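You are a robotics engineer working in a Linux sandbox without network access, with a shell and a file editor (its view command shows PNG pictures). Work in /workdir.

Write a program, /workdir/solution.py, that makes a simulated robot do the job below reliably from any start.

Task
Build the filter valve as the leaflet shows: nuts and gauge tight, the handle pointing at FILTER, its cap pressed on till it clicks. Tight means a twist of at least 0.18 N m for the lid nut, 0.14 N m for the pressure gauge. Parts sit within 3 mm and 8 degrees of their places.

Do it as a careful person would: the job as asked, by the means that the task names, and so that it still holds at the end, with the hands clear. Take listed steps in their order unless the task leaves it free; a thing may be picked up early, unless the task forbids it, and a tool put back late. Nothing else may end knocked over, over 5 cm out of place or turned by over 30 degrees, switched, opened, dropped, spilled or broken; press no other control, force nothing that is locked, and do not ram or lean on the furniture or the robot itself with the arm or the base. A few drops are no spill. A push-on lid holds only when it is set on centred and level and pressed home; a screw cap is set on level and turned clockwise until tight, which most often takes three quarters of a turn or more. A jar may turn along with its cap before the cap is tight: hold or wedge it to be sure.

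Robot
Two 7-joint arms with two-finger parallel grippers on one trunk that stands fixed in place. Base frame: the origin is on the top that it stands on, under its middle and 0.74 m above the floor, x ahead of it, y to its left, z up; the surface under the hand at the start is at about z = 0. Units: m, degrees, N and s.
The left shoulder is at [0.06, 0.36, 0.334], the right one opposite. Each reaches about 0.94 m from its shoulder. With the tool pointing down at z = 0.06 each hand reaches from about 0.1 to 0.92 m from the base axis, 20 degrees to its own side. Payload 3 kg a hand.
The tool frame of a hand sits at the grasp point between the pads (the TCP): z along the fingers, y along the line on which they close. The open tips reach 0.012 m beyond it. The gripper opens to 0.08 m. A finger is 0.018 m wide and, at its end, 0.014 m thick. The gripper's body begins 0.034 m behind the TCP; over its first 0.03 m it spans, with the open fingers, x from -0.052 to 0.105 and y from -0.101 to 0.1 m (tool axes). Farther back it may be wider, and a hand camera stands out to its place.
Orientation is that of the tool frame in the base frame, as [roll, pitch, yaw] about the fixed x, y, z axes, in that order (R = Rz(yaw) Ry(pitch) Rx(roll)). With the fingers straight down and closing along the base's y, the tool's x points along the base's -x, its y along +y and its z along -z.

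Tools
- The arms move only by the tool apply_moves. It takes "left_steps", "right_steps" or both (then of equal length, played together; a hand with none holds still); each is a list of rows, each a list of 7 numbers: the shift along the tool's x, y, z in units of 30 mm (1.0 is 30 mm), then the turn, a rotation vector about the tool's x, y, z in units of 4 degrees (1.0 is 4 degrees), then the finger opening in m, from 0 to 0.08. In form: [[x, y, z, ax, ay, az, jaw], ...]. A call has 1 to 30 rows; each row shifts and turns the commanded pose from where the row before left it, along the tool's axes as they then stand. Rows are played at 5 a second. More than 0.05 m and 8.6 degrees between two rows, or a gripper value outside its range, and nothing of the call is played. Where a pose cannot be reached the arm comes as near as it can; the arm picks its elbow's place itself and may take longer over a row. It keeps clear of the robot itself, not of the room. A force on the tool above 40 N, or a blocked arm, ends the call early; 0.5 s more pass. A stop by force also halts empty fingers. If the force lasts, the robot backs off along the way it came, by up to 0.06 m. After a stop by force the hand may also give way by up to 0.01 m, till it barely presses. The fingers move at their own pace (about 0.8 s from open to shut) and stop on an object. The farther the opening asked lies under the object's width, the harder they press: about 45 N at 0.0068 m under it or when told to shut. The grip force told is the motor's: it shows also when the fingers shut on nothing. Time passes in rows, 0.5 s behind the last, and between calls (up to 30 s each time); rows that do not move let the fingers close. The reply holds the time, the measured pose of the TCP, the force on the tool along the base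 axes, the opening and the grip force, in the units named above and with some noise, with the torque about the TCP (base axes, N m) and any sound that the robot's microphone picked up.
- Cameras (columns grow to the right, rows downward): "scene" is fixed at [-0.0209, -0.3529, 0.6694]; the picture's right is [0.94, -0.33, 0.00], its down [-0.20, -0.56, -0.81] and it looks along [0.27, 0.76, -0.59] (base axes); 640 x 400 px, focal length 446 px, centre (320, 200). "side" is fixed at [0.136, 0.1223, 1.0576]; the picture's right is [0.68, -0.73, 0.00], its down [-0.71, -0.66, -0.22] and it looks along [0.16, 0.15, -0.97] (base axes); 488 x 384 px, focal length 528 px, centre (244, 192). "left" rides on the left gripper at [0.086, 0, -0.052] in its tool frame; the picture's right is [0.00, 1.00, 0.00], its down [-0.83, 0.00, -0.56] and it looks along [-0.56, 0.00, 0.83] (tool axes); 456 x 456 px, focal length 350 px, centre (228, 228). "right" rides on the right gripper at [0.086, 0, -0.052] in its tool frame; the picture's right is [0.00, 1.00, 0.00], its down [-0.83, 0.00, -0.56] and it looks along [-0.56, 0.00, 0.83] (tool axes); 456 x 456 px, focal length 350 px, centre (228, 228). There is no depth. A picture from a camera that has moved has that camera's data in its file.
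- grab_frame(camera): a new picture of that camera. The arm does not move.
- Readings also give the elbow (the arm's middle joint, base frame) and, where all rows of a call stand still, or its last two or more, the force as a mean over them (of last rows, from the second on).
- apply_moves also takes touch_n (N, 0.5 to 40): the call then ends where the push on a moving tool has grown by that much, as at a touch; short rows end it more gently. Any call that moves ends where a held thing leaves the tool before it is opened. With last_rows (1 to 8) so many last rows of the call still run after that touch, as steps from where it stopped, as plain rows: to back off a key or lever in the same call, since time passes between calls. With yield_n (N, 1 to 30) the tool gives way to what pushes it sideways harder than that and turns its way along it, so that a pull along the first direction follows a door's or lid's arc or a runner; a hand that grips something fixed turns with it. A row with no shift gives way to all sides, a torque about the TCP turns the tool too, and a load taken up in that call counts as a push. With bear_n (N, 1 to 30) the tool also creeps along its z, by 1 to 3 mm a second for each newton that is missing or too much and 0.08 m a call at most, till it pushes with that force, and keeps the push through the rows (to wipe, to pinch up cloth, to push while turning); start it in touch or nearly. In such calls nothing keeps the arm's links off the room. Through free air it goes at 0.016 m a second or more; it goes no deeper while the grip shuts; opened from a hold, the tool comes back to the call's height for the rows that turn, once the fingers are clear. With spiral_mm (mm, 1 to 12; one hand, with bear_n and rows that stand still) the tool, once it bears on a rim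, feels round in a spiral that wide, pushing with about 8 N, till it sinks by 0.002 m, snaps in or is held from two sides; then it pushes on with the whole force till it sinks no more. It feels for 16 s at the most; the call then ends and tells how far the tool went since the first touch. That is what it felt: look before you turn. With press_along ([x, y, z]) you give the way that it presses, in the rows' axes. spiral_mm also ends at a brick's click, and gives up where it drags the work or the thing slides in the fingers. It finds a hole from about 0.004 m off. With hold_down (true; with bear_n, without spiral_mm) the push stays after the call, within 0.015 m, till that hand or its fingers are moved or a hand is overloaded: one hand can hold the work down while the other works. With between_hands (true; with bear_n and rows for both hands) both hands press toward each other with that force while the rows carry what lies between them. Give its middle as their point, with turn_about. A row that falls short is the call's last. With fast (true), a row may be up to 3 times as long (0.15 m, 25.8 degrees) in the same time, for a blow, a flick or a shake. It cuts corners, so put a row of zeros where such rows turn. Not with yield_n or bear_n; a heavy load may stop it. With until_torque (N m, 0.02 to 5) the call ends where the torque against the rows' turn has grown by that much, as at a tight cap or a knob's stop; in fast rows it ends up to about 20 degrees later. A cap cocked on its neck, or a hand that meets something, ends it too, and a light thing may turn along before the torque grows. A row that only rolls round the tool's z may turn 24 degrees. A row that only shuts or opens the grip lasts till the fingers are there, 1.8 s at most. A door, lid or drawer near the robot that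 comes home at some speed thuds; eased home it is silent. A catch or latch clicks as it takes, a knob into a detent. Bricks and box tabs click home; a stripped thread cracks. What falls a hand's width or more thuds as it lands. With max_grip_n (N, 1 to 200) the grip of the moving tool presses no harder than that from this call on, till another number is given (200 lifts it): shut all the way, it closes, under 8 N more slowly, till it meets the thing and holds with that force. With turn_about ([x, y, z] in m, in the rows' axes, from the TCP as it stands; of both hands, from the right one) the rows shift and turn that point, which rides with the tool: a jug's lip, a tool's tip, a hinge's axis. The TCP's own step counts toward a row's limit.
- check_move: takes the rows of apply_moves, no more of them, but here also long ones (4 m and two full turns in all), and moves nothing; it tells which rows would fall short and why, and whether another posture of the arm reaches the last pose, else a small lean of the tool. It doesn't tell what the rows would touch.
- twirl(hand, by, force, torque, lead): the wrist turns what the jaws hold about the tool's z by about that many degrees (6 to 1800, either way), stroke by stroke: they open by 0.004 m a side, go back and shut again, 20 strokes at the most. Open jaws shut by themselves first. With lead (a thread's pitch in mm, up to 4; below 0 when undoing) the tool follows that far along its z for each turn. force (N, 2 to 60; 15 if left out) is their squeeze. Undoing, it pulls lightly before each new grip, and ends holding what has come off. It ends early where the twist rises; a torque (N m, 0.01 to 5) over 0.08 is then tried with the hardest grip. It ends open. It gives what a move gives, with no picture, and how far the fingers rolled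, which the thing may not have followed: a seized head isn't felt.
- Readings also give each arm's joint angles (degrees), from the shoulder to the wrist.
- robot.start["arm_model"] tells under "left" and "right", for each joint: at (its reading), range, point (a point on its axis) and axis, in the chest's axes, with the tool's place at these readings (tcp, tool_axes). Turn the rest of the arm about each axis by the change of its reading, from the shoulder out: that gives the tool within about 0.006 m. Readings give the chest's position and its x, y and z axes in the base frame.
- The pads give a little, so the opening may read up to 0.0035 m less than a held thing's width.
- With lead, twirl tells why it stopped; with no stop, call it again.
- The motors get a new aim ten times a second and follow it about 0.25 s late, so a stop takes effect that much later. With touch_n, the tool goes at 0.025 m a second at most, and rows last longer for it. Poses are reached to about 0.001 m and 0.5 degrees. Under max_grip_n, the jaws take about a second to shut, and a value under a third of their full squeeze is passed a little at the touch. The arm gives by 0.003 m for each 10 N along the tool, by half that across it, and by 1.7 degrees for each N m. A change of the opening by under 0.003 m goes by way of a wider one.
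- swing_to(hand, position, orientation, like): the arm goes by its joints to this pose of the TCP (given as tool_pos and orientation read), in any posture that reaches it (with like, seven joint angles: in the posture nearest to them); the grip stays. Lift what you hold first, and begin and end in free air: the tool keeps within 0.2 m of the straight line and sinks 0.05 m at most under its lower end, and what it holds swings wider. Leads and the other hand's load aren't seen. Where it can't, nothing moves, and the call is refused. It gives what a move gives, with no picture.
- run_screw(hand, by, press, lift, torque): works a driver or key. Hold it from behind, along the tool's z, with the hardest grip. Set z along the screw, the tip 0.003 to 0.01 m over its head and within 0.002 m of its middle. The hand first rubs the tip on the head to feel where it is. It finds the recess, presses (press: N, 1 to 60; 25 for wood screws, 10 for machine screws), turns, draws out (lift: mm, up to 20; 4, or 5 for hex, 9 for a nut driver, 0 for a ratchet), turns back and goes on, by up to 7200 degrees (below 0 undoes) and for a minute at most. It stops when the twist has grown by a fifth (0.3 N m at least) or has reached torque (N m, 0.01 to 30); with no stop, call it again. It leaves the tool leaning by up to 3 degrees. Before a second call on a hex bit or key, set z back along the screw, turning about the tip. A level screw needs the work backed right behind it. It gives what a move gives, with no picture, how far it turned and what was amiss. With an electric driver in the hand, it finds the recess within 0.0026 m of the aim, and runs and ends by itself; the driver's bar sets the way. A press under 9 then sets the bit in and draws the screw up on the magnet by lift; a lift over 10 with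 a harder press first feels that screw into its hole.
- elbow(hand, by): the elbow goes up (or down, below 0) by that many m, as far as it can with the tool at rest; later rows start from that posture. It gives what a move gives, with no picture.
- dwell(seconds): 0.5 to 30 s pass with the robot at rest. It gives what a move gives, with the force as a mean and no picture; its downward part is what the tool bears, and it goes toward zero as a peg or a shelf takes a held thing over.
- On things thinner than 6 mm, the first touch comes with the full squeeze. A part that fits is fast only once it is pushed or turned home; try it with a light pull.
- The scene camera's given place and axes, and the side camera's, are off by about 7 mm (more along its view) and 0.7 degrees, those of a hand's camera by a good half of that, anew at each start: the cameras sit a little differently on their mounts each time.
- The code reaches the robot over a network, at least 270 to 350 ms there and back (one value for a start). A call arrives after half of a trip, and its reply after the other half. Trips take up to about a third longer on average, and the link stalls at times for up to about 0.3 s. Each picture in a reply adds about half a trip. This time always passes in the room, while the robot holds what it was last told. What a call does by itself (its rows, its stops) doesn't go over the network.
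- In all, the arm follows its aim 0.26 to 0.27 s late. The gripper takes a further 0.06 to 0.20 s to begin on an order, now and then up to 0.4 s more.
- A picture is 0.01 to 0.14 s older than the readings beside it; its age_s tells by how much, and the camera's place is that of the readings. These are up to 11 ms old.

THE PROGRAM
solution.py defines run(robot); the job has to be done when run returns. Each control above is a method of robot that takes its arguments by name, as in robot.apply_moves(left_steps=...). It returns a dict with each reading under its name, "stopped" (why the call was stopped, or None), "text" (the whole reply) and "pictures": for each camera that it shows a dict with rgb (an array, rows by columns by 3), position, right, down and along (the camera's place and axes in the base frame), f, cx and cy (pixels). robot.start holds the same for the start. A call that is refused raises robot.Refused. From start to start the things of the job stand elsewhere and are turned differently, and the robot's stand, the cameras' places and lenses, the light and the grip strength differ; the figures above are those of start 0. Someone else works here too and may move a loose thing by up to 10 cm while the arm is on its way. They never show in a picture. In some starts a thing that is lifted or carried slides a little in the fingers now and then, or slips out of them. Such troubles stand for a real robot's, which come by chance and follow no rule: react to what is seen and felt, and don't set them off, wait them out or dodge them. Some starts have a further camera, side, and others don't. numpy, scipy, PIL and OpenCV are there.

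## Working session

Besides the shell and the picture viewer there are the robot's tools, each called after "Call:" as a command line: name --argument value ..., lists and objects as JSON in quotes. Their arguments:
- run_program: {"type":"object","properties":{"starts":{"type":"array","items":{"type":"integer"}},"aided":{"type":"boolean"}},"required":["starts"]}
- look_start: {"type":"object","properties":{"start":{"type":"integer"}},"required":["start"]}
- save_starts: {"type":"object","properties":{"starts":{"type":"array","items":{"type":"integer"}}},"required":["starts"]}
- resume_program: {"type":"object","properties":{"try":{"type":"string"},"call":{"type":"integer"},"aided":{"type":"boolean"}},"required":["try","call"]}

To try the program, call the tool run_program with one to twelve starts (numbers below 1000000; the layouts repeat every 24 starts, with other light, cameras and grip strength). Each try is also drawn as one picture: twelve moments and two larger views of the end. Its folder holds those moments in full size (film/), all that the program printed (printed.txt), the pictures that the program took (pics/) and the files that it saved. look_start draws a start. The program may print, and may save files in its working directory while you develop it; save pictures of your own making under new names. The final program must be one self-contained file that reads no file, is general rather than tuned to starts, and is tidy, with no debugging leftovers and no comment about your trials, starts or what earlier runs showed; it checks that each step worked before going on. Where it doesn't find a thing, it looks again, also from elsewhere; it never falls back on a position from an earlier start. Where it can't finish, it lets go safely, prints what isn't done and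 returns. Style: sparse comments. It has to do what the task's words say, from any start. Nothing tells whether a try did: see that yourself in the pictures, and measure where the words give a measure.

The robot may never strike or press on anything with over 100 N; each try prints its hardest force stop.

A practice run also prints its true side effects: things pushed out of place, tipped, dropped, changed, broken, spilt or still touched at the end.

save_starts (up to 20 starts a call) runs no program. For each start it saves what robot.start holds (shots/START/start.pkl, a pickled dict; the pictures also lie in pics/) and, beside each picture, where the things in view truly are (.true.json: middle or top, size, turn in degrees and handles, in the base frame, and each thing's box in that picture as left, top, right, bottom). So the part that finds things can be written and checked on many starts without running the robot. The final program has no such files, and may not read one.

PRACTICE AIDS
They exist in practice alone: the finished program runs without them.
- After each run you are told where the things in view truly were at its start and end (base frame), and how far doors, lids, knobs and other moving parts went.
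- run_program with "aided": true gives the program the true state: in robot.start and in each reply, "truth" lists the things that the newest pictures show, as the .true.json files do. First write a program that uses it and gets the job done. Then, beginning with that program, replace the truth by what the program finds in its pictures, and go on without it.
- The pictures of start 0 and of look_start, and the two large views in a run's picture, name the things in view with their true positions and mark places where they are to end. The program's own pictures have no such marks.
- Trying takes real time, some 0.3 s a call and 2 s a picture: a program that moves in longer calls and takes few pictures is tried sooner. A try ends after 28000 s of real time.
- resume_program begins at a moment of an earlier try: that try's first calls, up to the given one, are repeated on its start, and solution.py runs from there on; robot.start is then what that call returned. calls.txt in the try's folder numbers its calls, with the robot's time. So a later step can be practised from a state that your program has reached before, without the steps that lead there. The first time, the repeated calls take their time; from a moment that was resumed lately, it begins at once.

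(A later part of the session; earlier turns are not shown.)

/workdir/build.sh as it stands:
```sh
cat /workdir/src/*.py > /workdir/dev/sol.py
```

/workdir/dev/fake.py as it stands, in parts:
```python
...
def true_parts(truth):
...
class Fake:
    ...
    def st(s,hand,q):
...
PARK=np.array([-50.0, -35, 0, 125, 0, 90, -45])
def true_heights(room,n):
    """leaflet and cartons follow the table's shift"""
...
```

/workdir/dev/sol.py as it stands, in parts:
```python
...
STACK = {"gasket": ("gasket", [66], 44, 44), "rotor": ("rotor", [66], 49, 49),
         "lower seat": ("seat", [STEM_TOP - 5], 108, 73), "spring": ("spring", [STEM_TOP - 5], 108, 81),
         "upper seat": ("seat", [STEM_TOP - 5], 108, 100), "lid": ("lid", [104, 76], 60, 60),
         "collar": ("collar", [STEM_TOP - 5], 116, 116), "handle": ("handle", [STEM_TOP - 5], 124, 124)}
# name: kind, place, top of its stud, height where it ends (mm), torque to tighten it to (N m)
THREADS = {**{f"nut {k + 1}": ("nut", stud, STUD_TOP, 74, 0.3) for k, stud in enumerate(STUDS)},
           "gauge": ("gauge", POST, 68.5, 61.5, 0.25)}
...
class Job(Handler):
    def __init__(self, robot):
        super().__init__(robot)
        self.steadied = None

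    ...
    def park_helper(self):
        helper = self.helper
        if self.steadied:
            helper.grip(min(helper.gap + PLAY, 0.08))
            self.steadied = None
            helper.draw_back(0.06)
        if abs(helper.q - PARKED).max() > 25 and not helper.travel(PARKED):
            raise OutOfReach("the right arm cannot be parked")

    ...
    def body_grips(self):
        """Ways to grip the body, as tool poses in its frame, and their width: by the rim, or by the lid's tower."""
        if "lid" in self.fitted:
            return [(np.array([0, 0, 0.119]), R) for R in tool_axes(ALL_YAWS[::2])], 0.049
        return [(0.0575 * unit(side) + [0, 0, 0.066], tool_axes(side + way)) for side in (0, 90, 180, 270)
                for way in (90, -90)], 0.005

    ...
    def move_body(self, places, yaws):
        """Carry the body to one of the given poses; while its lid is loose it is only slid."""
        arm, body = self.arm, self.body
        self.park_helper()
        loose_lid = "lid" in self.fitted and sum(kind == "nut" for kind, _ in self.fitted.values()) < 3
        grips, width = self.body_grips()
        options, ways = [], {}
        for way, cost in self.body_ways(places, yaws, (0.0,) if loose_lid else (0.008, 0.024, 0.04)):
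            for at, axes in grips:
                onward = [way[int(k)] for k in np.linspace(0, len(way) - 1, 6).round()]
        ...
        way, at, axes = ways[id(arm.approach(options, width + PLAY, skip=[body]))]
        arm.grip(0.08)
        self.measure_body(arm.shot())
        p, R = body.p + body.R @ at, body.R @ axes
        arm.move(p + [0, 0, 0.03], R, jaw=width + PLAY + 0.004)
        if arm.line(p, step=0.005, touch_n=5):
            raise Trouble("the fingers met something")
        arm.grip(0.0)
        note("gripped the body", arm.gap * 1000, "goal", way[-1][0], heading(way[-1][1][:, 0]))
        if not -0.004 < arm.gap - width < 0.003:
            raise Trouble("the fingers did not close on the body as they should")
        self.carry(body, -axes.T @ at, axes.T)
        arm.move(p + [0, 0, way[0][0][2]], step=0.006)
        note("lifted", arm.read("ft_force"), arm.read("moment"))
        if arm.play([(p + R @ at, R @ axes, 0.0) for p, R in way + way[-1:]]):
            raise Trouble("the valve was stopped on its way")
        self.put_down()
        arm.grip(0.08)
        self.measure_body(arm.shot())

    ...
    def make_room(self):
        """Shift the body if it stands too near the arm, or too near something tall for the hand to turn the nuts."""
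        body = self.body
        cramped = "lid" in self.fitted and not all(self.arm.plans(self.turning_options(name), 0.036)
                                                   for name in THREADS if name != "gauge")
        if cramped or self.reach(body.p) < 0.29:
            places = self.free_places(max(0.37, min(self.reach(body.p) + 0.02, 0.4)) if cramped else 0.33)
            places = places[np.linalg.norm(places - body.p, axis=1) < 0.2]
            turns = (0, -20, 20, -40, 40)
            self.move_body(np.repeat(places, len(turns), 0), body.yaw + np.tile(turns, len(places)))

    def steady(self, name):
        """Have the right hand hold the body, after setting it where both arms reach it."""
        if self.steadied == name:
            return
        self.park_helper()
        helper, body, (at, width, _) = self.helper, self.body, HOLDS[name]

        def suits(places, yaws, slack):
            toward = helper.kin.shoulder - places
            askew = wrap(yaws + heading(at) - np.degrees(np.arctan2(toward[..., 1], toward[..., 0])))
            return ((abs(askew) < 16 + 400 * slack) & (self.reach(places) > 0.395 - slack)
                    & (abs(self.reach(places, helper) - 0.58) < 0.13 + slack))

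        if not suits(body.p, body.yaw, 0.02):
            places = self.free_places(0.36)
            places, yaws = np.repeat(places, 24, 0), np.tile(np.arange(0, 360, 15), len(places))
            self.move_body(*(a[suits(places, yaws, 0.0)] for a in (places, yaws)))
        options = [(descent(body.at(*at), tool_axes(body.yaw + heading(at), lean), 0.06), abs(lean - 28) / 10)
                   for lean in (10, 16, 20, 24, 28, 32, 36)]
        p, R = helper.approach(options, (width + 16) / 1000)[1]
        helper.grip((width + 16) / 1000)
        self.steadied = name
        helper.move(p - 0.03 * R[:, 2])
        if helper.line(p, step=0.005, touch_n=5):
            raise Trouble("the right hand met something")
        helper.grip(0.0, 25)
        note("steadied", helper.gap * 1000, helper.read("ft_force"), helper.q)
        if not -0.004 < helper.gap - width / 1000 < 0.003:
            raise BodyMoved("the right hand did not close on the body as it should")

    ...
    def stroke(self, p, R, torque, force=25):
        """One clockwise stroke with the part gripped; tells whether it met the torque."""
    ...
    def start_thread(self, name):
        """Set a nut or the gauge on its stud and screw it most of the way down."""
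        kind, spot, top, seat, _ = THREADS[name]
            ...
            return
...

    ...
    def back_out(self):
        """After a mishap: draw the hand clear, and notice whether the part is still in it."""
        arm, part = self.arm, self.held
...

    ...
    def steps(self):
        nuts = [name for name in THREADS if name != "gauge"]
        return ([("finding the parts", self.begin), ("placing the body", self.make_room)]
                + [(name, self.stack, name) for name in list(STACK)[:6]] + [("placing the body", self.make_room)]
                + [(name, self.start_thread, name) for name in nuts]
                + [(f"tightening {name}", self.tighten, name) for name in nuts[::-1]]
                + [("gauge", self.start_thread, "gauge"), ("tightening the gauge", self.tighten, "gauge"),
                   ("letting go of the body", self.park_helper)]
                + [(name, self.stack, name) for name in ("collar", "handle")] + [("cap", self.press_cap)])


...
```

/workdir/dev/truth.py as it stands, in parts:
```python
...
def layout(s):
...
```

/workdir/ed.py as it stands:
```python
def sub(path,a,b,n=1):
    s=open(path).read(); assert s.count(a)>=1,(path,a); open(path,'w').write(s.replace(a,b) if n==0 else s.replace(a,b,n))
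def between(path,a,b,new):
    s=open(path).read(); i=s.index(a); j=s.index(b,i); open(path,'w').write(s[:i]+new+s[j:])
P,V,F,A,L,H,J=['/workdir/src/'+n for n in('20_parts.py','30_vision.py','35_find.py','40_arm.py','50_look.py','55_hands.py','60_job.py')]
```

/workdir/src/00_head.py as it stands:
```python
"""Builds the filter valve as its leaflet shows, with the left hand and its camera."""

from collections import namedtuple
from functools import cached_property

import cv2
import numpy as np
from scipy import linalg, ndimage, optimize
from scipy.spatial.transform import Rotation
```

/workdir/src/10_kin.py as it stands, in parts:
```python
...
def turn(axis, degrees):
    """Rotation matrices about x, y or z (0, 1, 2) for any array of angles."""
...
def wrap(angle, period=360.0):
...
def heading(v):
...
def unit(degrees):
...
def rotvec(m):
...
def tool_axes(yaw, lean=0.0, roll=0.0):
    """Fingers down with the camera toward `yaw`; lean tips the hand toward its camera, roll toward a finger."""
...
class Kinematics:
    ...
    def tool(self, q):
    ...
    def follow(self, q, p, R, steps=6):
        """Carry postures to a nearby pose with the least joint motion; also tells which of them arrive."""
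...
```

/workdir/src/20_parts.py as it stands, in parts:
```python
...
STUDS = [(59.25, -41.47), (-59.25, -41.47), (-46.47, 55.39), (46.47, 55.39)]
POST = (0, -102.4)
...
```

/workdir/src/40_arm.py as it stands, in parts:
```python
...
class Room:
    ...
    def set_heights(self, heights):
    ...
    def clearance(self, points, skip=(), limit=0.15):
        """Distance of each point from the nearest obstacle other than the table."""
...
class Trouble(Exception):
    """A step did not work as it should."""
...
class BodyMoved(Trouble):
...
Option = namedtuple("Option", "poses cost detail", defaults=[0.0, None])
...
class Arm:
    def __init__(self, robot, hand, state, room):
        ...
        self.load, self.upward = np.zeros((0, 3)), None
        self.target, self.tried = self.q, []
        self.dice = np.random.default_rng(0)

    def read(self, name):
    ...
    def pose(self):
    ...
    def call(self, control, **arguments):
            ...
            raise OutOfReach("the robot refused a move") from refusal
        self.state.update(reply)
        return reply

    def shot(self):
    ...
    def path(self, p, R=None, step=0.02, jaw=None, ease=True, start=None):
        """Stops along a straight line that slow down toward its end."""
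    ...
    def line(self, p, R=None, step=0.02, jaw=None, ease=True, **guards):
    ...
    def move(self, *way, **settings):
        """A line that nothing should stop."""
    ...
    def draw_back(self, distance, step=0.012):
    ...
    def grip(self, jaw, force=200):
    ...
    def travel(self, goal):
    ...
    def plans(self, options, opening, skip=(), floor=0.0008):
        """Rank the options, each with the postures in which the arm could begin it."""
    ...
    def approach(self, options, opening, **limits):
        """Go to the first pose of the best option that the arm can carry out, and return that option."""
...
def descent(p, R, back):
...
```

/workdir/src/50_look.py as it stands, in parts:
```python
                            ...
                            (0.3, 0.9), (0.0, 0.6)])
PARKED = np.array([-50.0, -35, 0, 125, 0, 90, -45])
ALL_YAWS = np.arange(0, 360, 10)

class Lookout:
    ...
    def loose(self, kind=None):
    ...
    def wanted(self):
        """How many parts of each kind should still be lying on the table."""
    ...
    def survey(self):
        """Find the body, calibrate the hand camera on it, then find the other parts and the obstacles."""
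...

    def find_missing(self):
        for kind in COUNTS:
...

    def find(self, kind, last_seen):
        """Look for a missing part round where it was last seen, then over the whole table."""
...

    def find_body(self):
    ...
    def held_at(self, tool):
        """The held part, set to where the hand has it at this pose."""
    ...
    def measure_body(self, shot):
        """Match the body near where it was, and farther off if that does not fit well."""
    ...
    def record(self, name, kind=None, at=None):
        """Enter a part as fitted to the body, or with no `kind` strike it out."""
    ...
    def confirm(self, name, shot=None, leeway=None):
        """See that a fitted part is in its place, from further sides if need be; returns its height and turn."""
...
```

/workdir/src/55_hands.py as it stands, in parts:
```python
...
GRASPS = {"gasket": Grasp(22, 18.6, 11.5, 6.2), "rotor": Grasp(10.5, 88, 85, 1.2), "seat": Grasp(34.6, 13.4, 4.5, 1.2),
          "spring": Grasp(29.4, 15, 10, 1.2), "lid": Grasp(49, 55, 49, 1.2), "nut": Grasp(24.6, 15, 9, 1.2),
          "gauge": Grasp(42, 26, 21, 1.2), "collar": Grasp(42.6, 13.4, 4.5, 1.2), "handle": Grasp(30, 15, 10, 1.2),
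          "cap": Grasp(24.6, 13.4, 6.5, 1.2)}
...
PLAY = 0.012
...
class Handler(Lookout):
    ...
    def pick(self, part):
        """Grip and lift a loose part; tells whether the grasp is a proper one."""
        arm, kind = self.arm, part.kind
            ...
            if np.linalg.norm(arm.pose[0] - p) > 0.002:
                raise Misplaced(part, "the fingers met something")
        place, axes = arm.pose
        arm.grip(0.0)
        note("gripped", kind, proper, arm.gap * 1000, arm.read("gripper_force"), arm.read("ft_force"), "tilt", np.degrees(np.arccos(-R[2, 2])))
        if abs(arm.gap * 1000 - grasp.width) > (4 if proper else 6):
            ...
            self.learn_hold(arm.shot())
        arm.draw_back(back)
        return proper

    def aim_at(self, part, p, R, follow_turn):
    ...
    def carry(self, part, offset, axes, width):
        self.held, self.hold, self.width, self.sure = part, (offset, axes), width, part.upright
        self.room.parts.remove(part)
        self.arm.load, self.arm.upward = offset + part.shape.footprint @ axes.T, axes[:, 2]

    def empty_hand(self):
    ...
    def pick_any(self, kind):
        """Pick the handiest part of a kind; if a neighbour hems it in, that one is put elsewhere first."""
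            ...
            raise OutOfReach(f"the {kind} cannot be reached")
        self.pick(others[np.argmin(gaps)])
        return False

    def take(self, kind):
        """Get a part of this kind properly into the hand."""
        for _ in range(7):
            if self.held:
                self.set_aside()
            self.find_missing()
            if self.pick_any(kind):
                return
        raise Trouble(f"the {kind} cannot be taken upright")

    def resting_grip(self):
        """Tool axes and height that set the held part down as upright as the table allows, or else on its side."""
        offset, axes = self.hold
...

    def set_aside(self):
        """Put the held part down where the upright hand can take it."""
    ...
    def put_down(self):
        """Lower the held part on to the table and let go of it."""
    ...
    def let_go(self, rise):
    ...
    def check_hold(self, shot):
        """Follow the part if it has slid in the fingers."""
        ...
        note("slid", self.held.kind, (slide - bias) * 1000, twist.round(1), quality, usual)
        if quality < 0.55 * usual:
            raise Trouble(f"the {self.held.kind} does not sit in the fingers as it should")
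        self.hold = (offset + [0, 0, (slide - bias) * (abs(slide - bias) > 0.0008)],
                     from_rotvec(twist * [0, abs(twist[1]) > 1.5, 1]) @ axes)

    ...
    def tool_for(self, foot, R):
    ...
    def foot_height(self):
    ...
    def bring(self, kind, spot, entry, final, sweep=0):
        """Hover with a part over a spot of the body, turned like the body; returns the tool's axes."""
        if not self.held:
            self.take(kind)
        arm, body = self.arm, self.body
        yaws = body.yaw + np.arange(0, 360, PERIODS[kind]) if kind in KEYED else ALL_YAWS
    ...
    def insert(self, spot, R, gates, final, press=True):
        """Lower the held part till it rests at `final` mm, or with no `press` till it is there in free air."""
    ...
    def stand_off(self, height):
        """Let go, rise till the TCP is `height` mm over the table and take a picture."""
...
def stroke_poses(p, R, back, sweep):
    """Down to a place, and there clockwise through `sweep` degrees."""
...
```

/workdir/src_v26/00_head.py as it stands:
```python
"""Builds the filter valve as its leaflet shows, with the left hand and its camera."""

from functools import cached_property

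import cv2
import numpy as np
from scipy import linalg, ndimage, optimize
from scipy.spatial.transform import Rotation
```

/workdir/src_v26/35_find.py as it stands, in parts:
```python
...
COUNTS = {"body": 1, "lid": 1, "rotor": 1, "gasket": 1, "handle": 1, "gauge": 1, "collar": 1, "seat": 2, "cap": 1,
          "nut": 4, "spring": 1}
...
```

```bash
cd /workdir; cat > src/60_job.py <<'E'


# ---------------------------------------------------------------- moving and holding the body

# Where the right hand can hold the body: place and width (mm).
HOLDS = {"post": ((*POST, 50), 21.6), "port": ((0, 85, 31), 49)}
PARKED = np.array([-50.0, -35, 0, 125, 0, 90, -45])
RETIRED = np.array([-25.0, -25, 0, 135, 0, 70, -45])


class Mover(Handler):
    def __init__(self, robot):
        super().__init__(robot)
        self.steadied, self.poor_places = None, []

    def reach(self, places, arm=None):
        return np.linalg.norm((places - (arm or self.arm).kin.shoulder)[..., :2], axis=-1)

    def retire(self):
        """Take the empty left hand up and out of the right one's way."""
        if not self.held and abs(self.arm.q - RETIRED).max() > 10:
            self.arm.travel(RETIRED)

    def park_helper(self):
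        helper = self.helper
        if self.steadied:
            self.retire()
            helper.grip(min(helper.gap + PLAY, 0.08))
            self.steadied, helper.aim = None, helper.pose
            helper.draw_back(0.06)
        if abs(helper.q - PARKED).max() > 25 and not helper.travel(PARKED):
            raise Trouble("the right arm cannot be parked")

    def body_grips(self):
        """Ways to grip the body, as tool poses in its frame, and their width: by the rim, or by the lid's tower."""
        if "lid" in self.fitted:
            return [(np.array([0, 0, 0.119]), R) for R in tool_axes(ALL_YAWS[::2])], 49
        return [(0.0575 * unit(side) + [0, 0, 0.066], tool_axes(side + way)) for side in (0, 90, 180, 270)
                for way in (90, -90)], 5

    def body_way(self, place, spin, lifts):
        """Poses of the body along a clear arc round the arm's stand, or None."""
        body, base, foot = self.body, self.arm.kin.shoulder * [1, 1, 0], self.body.shape.footprint
        length = np.linalg.norm(place - body.p)
        share = np.linspace(0, 1, int(max(length / 0.013, abs(spin) / 7)) + 2)
        bearings = heading(body.p - base) + share * wrap(heading(place - base) - heading(body.p - base))
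        axes = turn(2, body.yaw + share * spin)
        for lift in lifts:
            for bow in (0.0, 0.12 * length, 0.2 * length):
                radii = np.interp(share, [0, 1], [self.reach(body.p), self.reach(place)]) - bow * np.sin(np.pi * share)
                middles = base + radii[:, None] * unit(bearings) + [0, 0, lift]
                gaps = self.room.clearance(middles[:, None] + foot @ axes.transpose(0, 2, 1), [body], 0.01)
                if gaps.min() > min(0.007, gaps[0].min() - 0.001) and radii.min() > min(0.27, radii[0] - 0.001):
                    return list(zip(middles, axes))
        return None

    def body_ways(self, places, yaws, lifts):
        """Clear ways to the roomiest and nearest of the given poses, with their costs."""
        body = self.body
        outline = places[:, None] + body.shape.footprint @ turn(2, yaws).transpose(0, 2, 1)
        room = self.room.clearance(outline + [0, 0, 0.004], [body], 0.05).min(1)
        above = self.room.clearance(places[:, None] + 0.18 * unit(ALL_YAWS[::3]) + [0, 0, 0.122], self.room.parts).min(1)
        cost = (3 * np.clip(1 - room / 0.05, 0, 1) ** 2 + np.clip(1 - above / 0.03, 0, 2) ** 2 + 3 * (above < 0.004)
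                + 2 * np.linalg.norm(places - body.p, axis=1) + abs(wrap(yaws - body.yaw)) / 400)
        ways = []
        for k in [k for k in np.argsort(cost) if room[k] > 0.01][:80]:
            short = wrap(yaws[k] - body.yaw)
            for spin in [short] + [short - 360 * np.sign(short)] * int(abs(short) > 120):
                way = self.body_way(places[k], spin, lifts)
                if way:
                    ways.append((way, cost[k] + 10 * way[0][0][2]))
            if len(ways) >= 6:
                break
        return ways

    def move_body(self, places, yaws):
        """Carry the body to one of the given poses; while its lid is loose it is only slid."""
        arm, body = self.arm, self.body
        self.park_helper()
        loose_lid = "lid" in self.fitted and sum(kind == "nut" and at[2] < 77 for kind, at in self.fitted.values()) < 3
        grips, width = self.body_grips()
        options = []
        for way, cost in self.body_ways(places, yaws, (0.0,) if loose_lid else (0.008, 0.026, 0.04)):
            onward = [way[int(k)] for k in np.linspace(0, len(way) - 1, 6).round()]
            options += [Option(descent(body.p + body.R @ at, body.R @ axes, 0.05) + [(p + R @ at, R @ axes) for p, R in onward],
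                               cost, (way, at, axes)) for at, axes in grips]
        way, at, axes = arm.approach(options, width / 1000 + PLAY, skip=[body]).detail
        arm.grip(0.08)
        self.measure_body(arm.shot())
        p, R = body.p + body.R @ at, body.R @ axes
        arm.move(p + [0, 0, 0.03], R, jaw=width / 1000 + PLAY + 0.004)
        if arm.line(p, step=0.005, touch_n=5):
            raise BodyMoved("the fingers met something")
        arm.grip(0.0)
        note("gripped the body", arm.gap * 1000, "goal", way[-1][0], heading(way[-1][1][:, 0]))
        if abs(arm.gap * 1000 - width) > 3.5:
            raise BodyMoved("the fingers did not close on the body as they should")
        self.carry(body, -axes.T @ at, axes.T, width)
        arm.move(p + [0, 0, way[0][0][2]], step=0.006)
        if arm.play([(p + R @ at, R @ axes, 0.0) for p, R in way + way[-1:]]):
            raise Trouble("the valve was stopped on its way")
        self.put_down()
        arm.grip(0.08)
        self.measure_body(arm.shot())

    def free_places(self, nearest):
        places = self.room.grid[::2, ::2].reshape(-1, 3)
        usable = (self.reach(places) > nearest) & (self.reach(places) < 0.6) & (places[:, 0] > 0.18)
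        for poor in self.poor_places:
            usable &= np.linalg.norm(places - poor, axis=1) > 0.04
        return places[usable]

    def shift_body(self, nearest=0.35):
        """Set the body on a roomier place close by."""
        places, turns = self.free_places(nearest), (0, -25, 25, -50, 50)
        places = places[np.linalg.norm(places - self.body.p, axis=1) < 0.22]
        self.move_body(np.repeat(places, len(turns), 0), self.body.yaw + np.tile(turns, len(places)))

    def steady(self, name):
        """Have the right hand hold the body, after setting it where both arms reach it."""
        if self.steadied == name:
            return
        self.park_helper()
        helper, body, (at, width) = self.helper, self.body, HOLDS[name]

        def suits(places, yaws, slack):
            toward = helper.kin.shoulder - places
            askew = wrap(yaws + heading(at) - np.degrees(np.arctan2(toward[..., 1], toward[..., 0])))
            return ((abs(askew) < 16 + 400 * slack) & (self.reach(places) > 0.39 - slack)
                    & (abs(self.reach(places, helper) - 0.575) < 0.135 + slack))

        if not suits(body.p, body.yaw, 0.015):
            places = self.free_places(0.36)
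            places, yaws = np.repeat(places, 24, 0), np.tile(np.arange(0, 360, 15), len(places))
            self.move_body(*(a[suits(places, yaws, 0.0)] for a in (places, yaws)))
        self.retire()
        options = [Option(descent(body.at(*at), tool_axes(body.yaw + heading(at), lean), 0.06), abs(lean - 28) / 10)
                   for lean in (10, 16, 20, 24, 28, 32, 36)]
        p, R = helper.approach(options, (width + 16) / 1000).poses[1]
        helper.grip((width + 16) / 1000)
        self.steadied = name
        helper.move(p - 0.03 * R[:, 2])
        if helper.line(p, step=0.005, touch_n=5):
            raise BodyMoved("the right hand met something")
        helper.grip(0.0, 25)
        note("steadied", helper.gap * 1000, helper.read("ft_force"), helper.q)
        if abs(helper.gap * 1000 - width) > 3.5:
            raise BodyMoved("the right hand did not close on the body as it should")


# ---------------------------------------------------------------- the job

AXIS, STEM_TOP, CAP_SEAT = (0, 0), 149.5, 142
# name: kind, heights at which it has to enter, height where the hand leaves it, height where it ends (mm)
STACK = {"gasket": ("gasket", [66], 44, 44), "rotor": ("rotor", [66], 49, 49),
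         "lower seat": ("seat", [STEM_TOP - 5], 108, 73), "spring": ("spring", [STEM_TOP - 5], 108, 81),
         "upper seat": ("seat", [STEM_TOP - 5], 108, 100), "lid": ("lid", [104, 76], 60, 60),
         "collar": ("collar", [STEM_TOP - 5], 116, 116), "handle": ("handle", [STEM_TOP - 5], 124, 124)}
# Heights (mm) of the stud's top, of the part set on and of the part home; its torque (N m) and squeeze (N);
# where the body is held meanwhile.
Thread = namedtuple("Thread", "kind spot top rest seat torque squeeze hold")
THREADS = {**{f"nut {k + 1}": Thread("nut", stud, 82, 78.8, 74, 0.27, 200, "post" if stud[1] > 0 else "port")
              for k, stud in enumerate(STUDS)},
           "gauge": Thread("gauge", POST, 68.5, 66.3, 61.6, 0.24, 20, "port")}
PITCH, SWEEP, TRIES = 1.25, 90, 8


class Job(Mover):
    def begin(self):
        for arm in (self.arm, self.helper):
            p = arm.aim[0]
            arm.move([min(p[0], 0.5), p[1], max(p[2], 0.36)], step=0.04, ease=False, jaw=0.08)
        self.park_helper()
        self.survey()

    def make_room(self):
        """Shift the body if it stands too near the arm, or too near something tall for the hand to turn the nuts."""
        if "lid" in self.fitted and not all(self.arm.plans(self.turning_options(name), 0.036)
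                                            for name in THREADS if name != "gauge"):
            self.shift_body(max(0.37, min(self.reach(self.body.p) + 0.02, 0.4)))
        elif self.reach(self.body.p) < 0.29:
            self.shift_body(0.33)

    def stack(self, name):
        """Fit a part on the valve's axis; returns how far it is turned from the body."""
        (kind, gates, left_at, ends_at), shot = STACK[name], None
        if name not in self.fitted:
            R = self.bring(kind, AXIS, 1000 * self.body.shape.height, left_at)
            self.insert(AXIS, R, gates, left_at, left_at == ends_at)
            self.record(name, kind, (*AXIS, ends_at))
            shot = self.stand_off(1000 * self.body.shape.height + 25)
        return self.confirm(name, shot)[1]

    def reach_for(self, options, at, grasp):
        """Bring the open fingers round a fitted part; returns the tool's axes."""
        arm, opening = self.arm, grasp.width / 1000 + PLAY
        R = arm.approach(options, opening).poses[0][1]
        arm.grip(0.08)
        self.measure_body(arm.shot())
        p = self.body.at(*at[:2], at[2] + grasp.height)
        arm.move(p + [0, 0, 0.025], jaw=opening)
        if arm.line(p - (arm.pose[0] - arm.aim[0]) * [1, 1, 0], step=0.005, touch_n=5):
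            raise Trouble("the fingers met something")
        return R

    def fit_handle(self):
        """Fit the handle and turn it till it points at FILTER."""
        arm, grasp, at = self.arm, GRASPS["handle"], (*AXIS, STACK["handle"][3])
        for _ in range(3):
            twist = self.stack("handle")
            if abs(twist) < 3.5:
                return
            options = [Option(descent(self.body.at(z=at[2] + grasp.height), R, 0.04))
                       for R in tool_axes(self.body.yaw + twist + np.array([90, 270]))]
            R = self.reach_for(options, at, grasp)
            arm.grip(0.0)
            arm.play([(arm.aim[0], axes, 0.0) for axes in turn(2, np.linspace(0, -twist, 8)) @ R])
            self.let_go(0.04)
        raise Trouble("the handle does not point at FILTER")

    def holds_fast(self):
        """Whether the held part resists a light pull."""
        arm, (p, R) = self.arm, self.arm.aim
        for lift in (0.003, 0.006):
            arm.play([(p + [0, 0, lift], R, 0.0)] * 4)
            if arm.read("ft_force")[2] < -3:
                arm.line(p, step=0.002, ease=False, touch_n=8)
                return True
        return False

    def turning_options(self, name):
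        thread = THREADS[name]
        p = self.body.at(*thread.spot, thread.seat + GRASPS[thread.kind].height)
        return [Option(stroke_poses(p, R, 0.03, SWEEP)) for R in tool_axes(ALL_YAWS)]

    def turn_till(self, stops, torque, squeeze):
        stopped = self.arm.play(stops, until_torque=torque, max_grip_n=squeeze)
        note("  turned", len(stops), torque, self.arm.read("ft_force"), self.arm.read("moment"), self.arm.gap * 1000, str(stopped))
        if stopped and "torque" not in stopped:
            raise Trouble("the turning hand was stopped")
        return bool(stopped)

    def strokes(self, thread, R, count):
        """Screw the part down by quarter turns with a new grip for each; tells whether it met resistance."""
        grasp, p, stops = GRASPS[thread.kind], self.arm.aim[0], []
        opening = grasp.width / 1000 + 0.008
        for _ in range(count):
            poses = [(p, R @ turn(2, angle)) for angle in np.linspace(0, SWEEP, 5)]
            p = np.r_[p[:2], max(p[2] - PITCH * SWEEP / 360e3, (thread.seat + grasp.height) / 1000)]
            stops += [(*pose, 0.0) for pose in poses + poses[-1:]] + [(*pose, opening) for pose in poses[::-1] + [(p, R)]]
        return self.turn_till(stops, 0.1, thread.squeeze)

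    def regrip(self, thread, p, R):
        """Open, and turn back to the start of a stroke."""
        angle, opening = rotvec(R.T @ self.arm.aim[1])[2], GRASPS[thread.kind].width / 1000 + 0.008
        back = [(self.arm.aim[0], axes, opening) for axes in self.arm.aim[1] @ turn(2, np.linspace(0, -angle, int(abs(angle) / 23) + 2))]
        if self.arm.play(back + [(p, R, opening)] * 2):
            raise Trouble("the fingers met something")

    def start_thread(self, name):
        """Set a nut or the gauge on its stud and screw it most of the way down."""
        thread = THREADS[name]
        kind, spot, grasp = thread.kind, thread.spot, GRASPS[thread.kind]
        if name in self.fitted:
            height = self.confirm(name, leeway=6)[0]
            R = self.reach_for(self.turning_options(name), (*spot, height), grasp)
        else:
            R, height = self.bring(kind, spot, thread.top, thread.seat, SWEEP), thread.rest
            try:
                self.insert(spot, R, [thread.top], height)
            except Trouble:
                if not self.holds_fast():
                    raise
            self.record(name, kind, (*spot, height))
            self.empty_hand()
            R = tool_axes(heading(self.arm.aim[1][:, 0]))
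            self.regrip(thread, self.body.at(*spot, height + grasp.height), R)
        count = int(max(height - thread.seat - 0.9, 0) / PITCH * 360 / SWEEP)
        any(self.strokes(thread, R, 2) for _ in range(count // 2))
        self.record(name, kind, (*spot, thread.seat + 1))
        height = self.confirm(name, self.stand_off(STEM_TOP - 15), 5.5)[0]
        self.record(name, kind, (*spot, max(height, thread.seat)))
        if height > thread.rest - 1.8:
            raise Trouble(f"the {kind} has not run down its thread")

    def tighten(self, name):
        """Turn a nut or the gauge home with the body held, till it meets its torque twice running."""
        arm, thread = self.arm, THREADS[name]
        if name not in self.fitted:
            self.start_thread(name)
        self.steady(thread.hold)
        R = self.reach_for(self.turning_options(name), self.fitted[name][1], GRASPS[thread.kind])
        p = np.r_[arm.aim[0][:2], (thread.seat + GRASPS[thread.kind].height) / 1000]

        def wring(torque):
            angles = np.arange(rotvec(R.T @ arm.aim[1])[2], SWEEP, 3.0)
            return self.turn_till([(p, axes, 0.0) for axes in R @ turn(2, angles)], torque, thread.squeeze)

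        if not any(self.strokes(thread, R, 2) for _ in range(8)):
            raise Trouble(f"the {thread.kind} turns without coming tight")
        for share in (1.0, 1.0, 0.82, 0.82):
            self.regrip(thread, p, R)
            if wring(share * thread.torque) and wring(0.82 * thread.torque):
                break
        else:
            raise Trouble(f"the {thread.kind} does not come tight")
        self.record(name, thread.kind, (*thread.spot, thread.seat))
        self.confirm(name, self.stand_off(STEM_TOP - 15))

    def press_cap(self):
        arm, shot = self.arm, None
        if "cap" not in self.fitted:
            R = self.bring("cap", AXIS, STEM_TOP, CAP_SEAT)
            arm.heard = False
            self.lower(AXIS, R, [STEM_TOP], CAP_SEAT, True)
            if not arm.heard:
                self.check_hold(arm.shot())
                if self.foot_height() < STEM_TOP - 1:
                    arm.line(arm.aim[0] - [0, 0, 0.014], step=0.001, ease=False, touch_n=24)
            note("cap", arm.heard, self.foot_height())
            if not arm.heard and not self.holds_fast():
                raise Trouble("the cap did not click")
            self.record("cap", "cap", (*AXIS, CAP_SEAT))
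            shot = self.stand_off(STEM_TOP + 40)
        self.confirm("cap", shot)

    # ------------------------------------------------------------ running the steps

    def back_out(self):
        """After a mishap: draw the hand clear, and notice whether the part is still in it."""
        arm, part = self.arm, self.held
        arm.aim = arm.pose
        arm.play([(*arm.aim, 0.0 if part else min(arm.gap + PLAY, 0.08))] * 3)
        p, R = arm.aim
        if part and arm.gap * 1000 < 0.6 * self.width:
            self.last_seen[part.kind] = [p]
            if part is self.body:
                part.p, part.R = self.held_at(arm.aim).p * [1, 1, 0], turn(2, part.yaw)
                self.room.parts.append(part)
            self.empty_hand()
        elif part and part is self.body:
            return self.put_down()
        near = self.body and np.linalg.norm((p - self.body.p)[:2]) < 0.13
        clear = (self.body.shape.height if near else 0.05) + 0.025 + (self.hold[0][2] if self.held else 0.012)
        if p[2] < clear:
            arm.line(p - min(clear - p[2], 0.14) * R[:, 2], step=0.005)
        if not self.held:
            arm.grip(0.08)

    def recover(self, trouble, attempt):
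        """Get back to where a step can be tried again, in another way if that can be done."""
        self.arm.tried.append(self.arm.target)
        if isinstance(trouble, Misplaced):
            self.room.parts.remove(trouble.part)
            self.last_seen[trouble.part.kind] = [trouble.part.p]
        elif isinstance(trouble, BodyMoved):
            self.last_seen["body"] = []
        self.back_out()
        self.park_helper()
        if self.body is None:
            return
        cramped = isinstance(trouble, OutOfReach) and (attempt or not self.held)
        if self.held and (attempt % 2 or isinstance(trouble, (BodyMoved, OutOfReach))):
            self.set_aside()
        self.find_missing()
        if cramped:
            self.poor_places.append(self.body.p)
            self.shift_body()

    def attempt(self, step, *names):
        trouble, self.arm.tried = None, []
        for attempt in range(TRIES):
            try:
                if trouble:
                    self.recover(trouble, attempt - 1)
                return step(*names)
            except Missing:
                raise
            except Trouble as new:
                note("TROUBLE", step.__name__, *names, str(new))
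                trouble = new
        raise trouble

    def withdraw(self):
        """Put down whatever is still held and take both hands clear."""
        for action in (self.back_out, self.park_helper, lambda: self.held and self.set_aside(),
                       lambda: self.held and self.put_down(), self.retire):
            with suppress(Trouble):
                action()

    def steps(self):
        nuts = [name for name in THREADS if name != "gauge"]
        return ([("finding the parts", self.begin), ("placing the body", self.make_room)]
                + [(name, self.stack, name) for name in list(STACK)[:6]] + [("room for the nuts", self.make_room)]
                + [(name, self.start_thread, name) for name in nuts]
                + [(f"tightening {name}", self.tighten, name) for name in nuts[::-1]]
                + [("gauge", self.start_thread, "gauge"), ("tightening the gauge", self.tighten, "gauge"),
                   ("letting go of the body", self.park_helper), ("collar", self.stack, "collar"),
                   ("handle", self.fit_handle), ("cap", self.press_cap)])


def run(robot):
    job = Job(robot)
    steps = job.steps()
    try:
        while steps:
            job.attempt(*steps[0][1:])
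            del steps[0]
        print("The filter valve is built.")
    except Trouble as trouble:
        print(f"Stopped because {trouble}. Not done: {', '.join(step[0] for step in steps)}.")
    finally:
        job.withdraw()


def note(*things):
    pass
E
cat > /tmp/e3.py <<'E'
import sys; sys.path.insert(0,'/workdir')
from ed import *
sub('/workdir/src/00_head.py','from functools','from contextlib import suppress\nfrom functools')
sub(L,'PARKED = np.array([-50.0, -35, 0, 125, 0, 90, -45])\n','')
sub(A,'''        self.state.update(reply)
''','''        self.state.update(reply)
        self.heard |= any(sound in str(reply.get("heard")) for sound in ("snap", "click"))
''')
sub(A,'self.target, self.tried = self.q, []','self.target, self.tried, self.heard = self.q, [], False')
between(L,'    def find_missing','    def find(self','''    def find_missing(self, needed=None):
        """Find again whatever has been lost sight of, and a part that is needed now."""
        for kind in COUNTS:
            if kind == "body" and kind in self.last_seen:
                self.find_body()
            elif kind in (needed, *self.last_seen) and len(self.loose(kind)) < self.wanted()[kind]:
                self.find(kind, self.last_seen.get(kind, []))
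            self.last_seen.pop(kind, None)

''')
between(H,'    def take(self','    def resting_grip','''    def take(self, kind):
        """Get a part of this kind properly into the hand."""
        for _ in range(8):
            if self.held and self.held.kind == kind and self.looks:
                return
            if self.held:
                self.set_aside()
            self.find_missing(kind)
            self.pick_any(kind)
        raise Trouble(f"the {kind} cannot be taken upright")

''')
sub(H,'''        if not self.held:
            self.take(kind)
        arm, body''','''        self.take(kind)
        arm, body''')
sub(H,'''        """Grip and lift a loose part; tells whether the grasp is a proper one."""''','''        """Grip and lift a loose part."""''')
sub(H,'''        arm.draw_back(back)
        return proper
''','''        arm.draw_back(back)
''')
sub(H,'''        self.pick(others[np.argmin(gaps)])
        return False
''','''        self.pick(others[np.argmin(gaps)])
''')
sub(H,'''        self.held, self.hold, self.width, self.sure = part, (offset, axes), width, part.upright
''','''        self.held, self.hold, self.width = part, (offset, axes), width
        self.sure, self.looks = part.upright, None
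''')
sub(H,'''        if quality < 0.55 * usual:
''','''        if quality < 0.55 * usual:
            self.sure, self.looks = False, None
''')
E
python /tmp/e3.py; sh build.sh; cat > dev/kfake.py <<'E'
from fake import *
import sys
def make(n,verbose=False):
    r=Fake(n); J=Job(r); A=J.arm; A.state.update(r.st('right',PARK)); J.room.parts=true_parts(layout(n)); J.room.set_heights(true_heights(J.room,n))
    J.body=b=[p for p in J.room.parts if p.kind=='body'][0]; J.middle=b.p; out=[]
    def play(stops,arm,**k):
        q=arm.q[None]
        for p,R,j in stops: q,ok=arm.kin.follow(q,p,R,1)
        arm.state.update(r.st(arm.hand,q[0])); arm.aim,arm.jaw=stops[-1][:2],stops[-1][2]
        f=sys._getframe(2)
        if not arm.jaw and not arm.was:
            while f.f_code.co_name not in('pick','move_body','steady','start_thread','tighten'): f=f.f_back
            arm.shut=(f.f_locals['grasp'].width if 'grasp' in f.f_locals else f.f_locals.get('width',24.6))/1000
        arm.state[arm.hand+"_finger_gap"]=arm.jaw or arm.shut; arm.was=not arm.jaw
    for a in(A,J.helper): a.shut=0; a.was=False; a.play=lambda s,a=a,**k:play(s,a); a.shot=lambda:None
    J.measure_body=J.check_hold=lambda *a:None; J.seen_on_body=lambda s,k,at,*a:(at[2],0,.9); sol.settle=lambda *a:.9
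    J.confirm=lambda name,*a,**k:(J.fitted[name][1][2],0)
    def lh(s): J.looks=(0,.9)
    J.learn_hold=lh
    J.turn_till=lambda *a,**k:True
    def lower(spot,R,gates,final,press):
        A.line(J.tool_for(b.at(*spot,final),R),R,ease=False); A.heard=True; return bool(press)
    J.lower=lower
    sw=r.swing_to; stat=[]
    def swing_to(hand,position,orientation,like):
        if J.held:
            q=np.linspace(A.q,like,6); p,R=A.kin.tool(q); stat.append((np.degrees(np.arccos((R@A.upward)[:,2].clip(-1,1))).max(),p[:,2].max()))
        return sw(hand,position,orientation,like)
    r.swing_to=swing_to
    def note(*a):
        if a[0]=='gripped the body': out.append('MOVE%s %d'%(a[3][:2].round(2),a[4]))
        if a[0]=='gripped' and not a[2]: out.append('%s-tilt%d'%(a[1],round(a[-1])))
        if a[0]=='TROUBLE': out.append('!%s:'%a[-2]+a[-1][:28])
    sol.note=note
    return r,J,out,stat
if __name__=='__main__':
  sol.TRIES=4
  for n in map(int,sys.argv[1:]):
    r,J,out,stat=make(n); t0=time.time()
    for label,step,*names in J.steps()[1:]:
        stat.clear(); k=len(out)
        try: J.attempt(step,*names)
        except Trouble as e:
            out.append('FAILED '+label); break
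        if stat and (max(s[0] for s in stat)>25 or max(s[1] for s in stat)>.3 or len(stat)>9): out.append('%s:%d/%d°/%d;'%(label.split()[-1][:3],len(stat),max(s[0] for s in stat),100*max(s[1] for s in stat)))
    print(n,J.middle[:2].round(2),*out,'swings',r.swings,'%.0fs'%(time.time()-t0),flush=True)
E
cd dev; export OMP_NUM_THREADS=1; (python kfake.py 0 2 4 6 8 10 12 14 16 18 20 22 > o1.txt 2>&1 &) ; timeout 560 python kfake.py 1 3 5 7 9 11 13 15 17 19 21 23 > o2.txt 2>&1; cat o1.txt o2.txt
```

```text
0 [0.45 0.54] gasket-tilt50 sea:4/30°/24; MOVE[0.38 0.62] -61 1:3/47°/26; 3:10/7°/15; !nut 4:no way for the arm to get th !nut 4:no way for the arm to get th MOVE[0.38 0.52] -60 MOVE[0.42 0.18] -44 MOVE[0.38 0.12] 149 !nut 1:no way for the arm to get th MOVE[0.34 0.09] 149 collar-tilt10 col:10/3°/20; handle-tilt22 swings 208 52s
2 [0.37 0.28] seat-tilt10 sea:12/14°/20; spr:4/42°/31; 2:4/41°/35; MOVE[0.38 0.12] -45 MOVE[0.38 0.12] 150 !nut 1:no way for the arm to get th MOVE[0.34 0.09] 150 col:4/39°/32; !fit_handle:the handle cannot be reached MOVE[0.31 0.06] 149 handle-tilt15 cap-tilt50 swings 195 53s
4 [0.33 0.62] gasket-tilt10 gas:8/43°/24; rotor-tilt10 seat-tilt10 sea:11/3°/20; 2:4/43°/26; 4:2/42°/23; MOVE[0.3  0.02] -45 MOVE[0.3  0.04] 165 !nut 1:no way for the arm to get th MOVE[ 0.3  -0.01] 164 MOVE[ 0.33 -0.01] 150 !nut 1:no way for the arm to get th MOVE[ 0.3  -0.04] 149 MOVE[0.33 0.07] 150 col:5/41°/36; handle-tilt8 swings 226 58s
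6 [0.44 0.3 ] sea:5/37°/25; sea:4/37°/24; MOVE[0.46 0.3 ] -40 !nut 4:no way for the arm to get th !nut 4:no way for the arm to get th MOVE[0.34 0.15] -39 MOVE[0.34 0.09] -44 !nut 3:no way for the arm to get th MOVE[0.31 0.06] -45 !nut 3:no way for the arm to get th MOVE[0.28 0.02] -45 MOVE[0.28 0.02] 165 !nut 2:no way for the arm to get th MOVE[ 0.31 -0.01] 164 !nut 1:no way for the arm to get th MOVE[ 0.28 -0.04] 164 MOVE[ 0.36 -0.02] 150 !nut 1:no way for the arm to get th MOVE[ 0.33 -0.06] 150 MOVE[0.34 0.02] 150 !nut 1:no way for the arm to get th MOVE[ 0.33 -0.06] 150 MOVE[ 0.42 -0.06] 119 collar-tilt26 handle-tilt8 cap-tilt20 cap:13/5°/19; swings 285 64s
8 [0.38 0.59] rotor-tilt10 rot:13/7°/21; sea:4/37°/23; MOVE[0.44 0.23] -45 MOVE[0.44 0.23] 135 collar-tilt50 col:10/3°/20; handle-tilt15 swings 171 46s
10 [0.38 0.57] spring-tilt50 1:4/16°/31; MOVE[0.44 0.23] -29 MOVE[0.44 0.23] 135 gauge-tilt20 collar-tilt10 col:12/3°/20; handle-tilt8 swings 171 45s
12 [0.33 0.22] gas:10/10°/14; spring-tilt10 !upper seat:the seat cannot be reached MOVE[0.38 0.2 ] -115 seat-tilt50 MOVE[0.31 0.06] -45 !nut 3:no way for the arm to get th MOVE[0.28 0.02] -45 MOVE[0.28 0.02] 165 !nut 2:no way for the arm to get th MOVE[ 0.28 -0.02] 164 MOVE[0.34 0.09] 135 col:5/36°/30; !fit_handle:the handle cannot be reached MOVE[0.34 0.15] 135 handle-tilt41 cap:10/26°/19; swings 214 55s
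14 [0.38 0.62] rot:5/45°/31; !upper seat:the seat cannot be reached MOVE[0.34 0.65] -90 seat-tilt20 2:11/7°/15; MOVE[0.36 0.1 ] -45 MOVE[0.36 0.1 ] 149 !nut 1:no way for the arm to get th MOVE[0.33 0.07] 149 col:4/26°/24; handle-tilt22 swings 207 52s
16 [0.35 0.28] seat-tilt20 2:11/8°/16; MOVE[0.34 0.09] -45 !nut 3:no way for the arm to get th MOVE[0.31 0.06] -44 !nut 3:no way for the arm to get th MOVE[0.28 0.02] -45 MOVE[0.28 0.02] 165 !nut 2:no way for the arm to get th MOVE[ 0.31 -0.01] 164 !nut 1:no way for the arm to get th MOVE[ 0.28 -0.04] 164 MOVE[ 0.36 -0.02] 150 !nut 1:no way for the arm to get th MOVE[ 0.33 -0.06] 150 MOVE[0.34 0.02] 150 !nut 1:no way for the arm to get th MOVE[ 0.33 -0.06] 150 MOVE[0.38 0.06] 150 !nut 1:no way for the arm to get th FAILED tightening nut 1 swings 233 54s
18 [0.38 0.57] gasket-tilt50 gas:10/1°/14; rot:5/50°/36; spr:4/38°/24; !upper seat:the seat cannot be reached MOVE[0.33 0.6 ] -90 seat-tilt26 2:11/8°/15; MOVE[0.36 0.1 ] -45 MOVE[0.36 0.1 ] 150 !nut 1:no way for the arm to get th MOVE[0.33 0.07] 149 col:10/8°/20; handle-tilt8 cap:10/4°/20; swings 212 59s
1 [0.32 0.57] gasket-tilt50 gas:14/3°/18; rotor-tilt50 rot:10/1°/21; spr:2/42°/24; seat-tilt50 sea:12/3°/20; nut-tilt10 nut-tilt10 MOVE[0.3  0.04] -45 !nut 3:no way for the arm to get th MOVE[0.3  0.09] -45 MOVE[0.33 0.07] -45 !nut 3:no way for the arm to get th MOVE[0.25 0.06] -44 MOVE[0.33 0.01] -44 !nut 3:no way for the arm to get th MOVE[ 0.3  -0.02] -45 MOVE[ 0.36 -0.02] -45 !nut 3:no way for the arm to get th FAILED tightening nut 3 swings 201 53s
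3 [0.33 0.62] gasket-tilt10 gas:14/6°/14; rotor-tilt10 rot:17/12°/21; spring-tilt20 spr:10/1°/19; nut-tilt10 2:4/39°/25; MOVE[0.3  0.02] -45 MOVE[0.3  0.04] 165 !nut 1:no way for the arm to get th MOVE[ 0.3  -0.01] 164 MOVE[ 0.33 -0.01] 150 !nut 1:no way for the arm to get th MOVE[ 0.3  -0.04] 149 MOVE[0.33 0.07] 150 gauge-tilt26 collar-tilt50 col:12/4°/20; swings 251 61s
5 [0.38 0.6 ] rot:11/22°/21; sea:4/38°/25; spring-tilt50 spr:10/1°/20; MOVE[0.36 0.1 ] -45 MOVE[0.36 0.1 ] 149 !nut 1:no way for the arm to get th MOVE[0.33 0.07] 149 gauge-tilt26 collar-tilt10 col:6/32°/24; swings 209 51s
7 [0.35 0.6 ] gasket-tilt50 rot:11/22°/21; sea:4/25°/24; 3:5/45°/29; !nut 4:no way for the arm to get th MOVE[0.34 0.09] -45 !nut 3:no way for the arm to get th MOVE[0.31 0.06] -45 !nut 3:no way for the arm to get th MOVE[0.28 0.02] -45 MOVE[0.28 0.02] 165 !nut 2:no way for the arm to get th MOVE[ 0.31 -0.01] 164 !nut 1:no way for the arm to get th MOVE[ 0.28 -0.04] 164 MOVE[0.34 0.02] 150 !nut 1:no way for the arm to get th MOVE[ 0.34 -0.04] 150 !nut 1:no way for the arm to get th MOVE[ 0.31 -0.07] 150 MOVE[0.39 0.14] 150 !nut 1:no way for the arm to get th FAILED tightening nut 1 swings 230 48s
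9 [0.38 0.27] gas:10/11°/14; seat-tilt50 spr:3/51°/31; nut-tilt50 !nut 2:no way for the arm to get th 2:14/2°/14; MOVE[0.34 0.09] -45 !nut 3:no way for the arm to get th MOVE[0.31 0.06] -44 !nut 3:no way for the arm to get th MOVE[0.34 0.02] -44 !nut 3:no way for the arm to get th MOVE[ 0.31 -0.01] -44 MOVE[ 0.34 -0.02] 149 !nut 2:no way for the arm to get th MOVE[ 0.38 -0.06] 150 !nut 2:no way for the arm to get th MOVE[ 0.34 -0.09] 149 MOVE[0.28 0.02] 150 !park_helper:the right arm cannot be park !park_helper:the right arm cannot be park !park_helper:the right arm cannot be park !park_helper:the right arm cannot be park FAILED letting go of the body swings 235 75s
11 [0.38 0.27] sea:3/41°/27; seat-tilt10 sea:12/11°/19; nut-tilt20 2:12/6°/12; MOVE[0.36 0.1 ] -45 MOVE[0.36 0.1 ] 149 !nut 1:no way for the arm to get th MOVE[0.33 0.07] 149 col:4/43°/28; handle-tilt37 cap-tilt50 swings 198 50s
13 [0.38 0.57] gasket-tilt10 gas:10/2°/14; rot:5/52°/37; !upper seat:the seat cannot be reached MOVE[0.34 0.6 ] -90 seat-tilt20 2:10/8°/15; MOVE[0.44 0.23] -45 MOVE[0.44 0.23] 135 collar-tilt10 col:12/5°/20; handle-tilt22 swings 179 50s
15 [0.29 0.62] gasket-tilt10 gas:14/9°/15; rotor-tilt0 rot:17/19°/21; spring-tilt50 4:11/9°/13; MOVE[0.3  0.02] -45 MOVE[0.3  0.04] 165 !nut 1:no way for the arm to get th MOVE[ 0.3  -0.01] 164 MOVE[ 0.33 -0.01] 150 !nut 1:no way for the arm to get th MOVE[ 0.3  -0.04] 149 MOVE[0.33 0.07] 150 col:4/25°/24; handle-tilt18 han:13/7°/21; cap:10/7°/20; swings 252 61s
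17 [0.37 0.59] seat-tilt50 3:13/1°/15; MOVE[0.44 0.23] -45 MOVE[0.36 0.1 ] 150 !nut 1:no way for the arm to get th MOVE[0.33 0.07] 149 collar-tilt50 handle-tilt22 swings 206 54s
```

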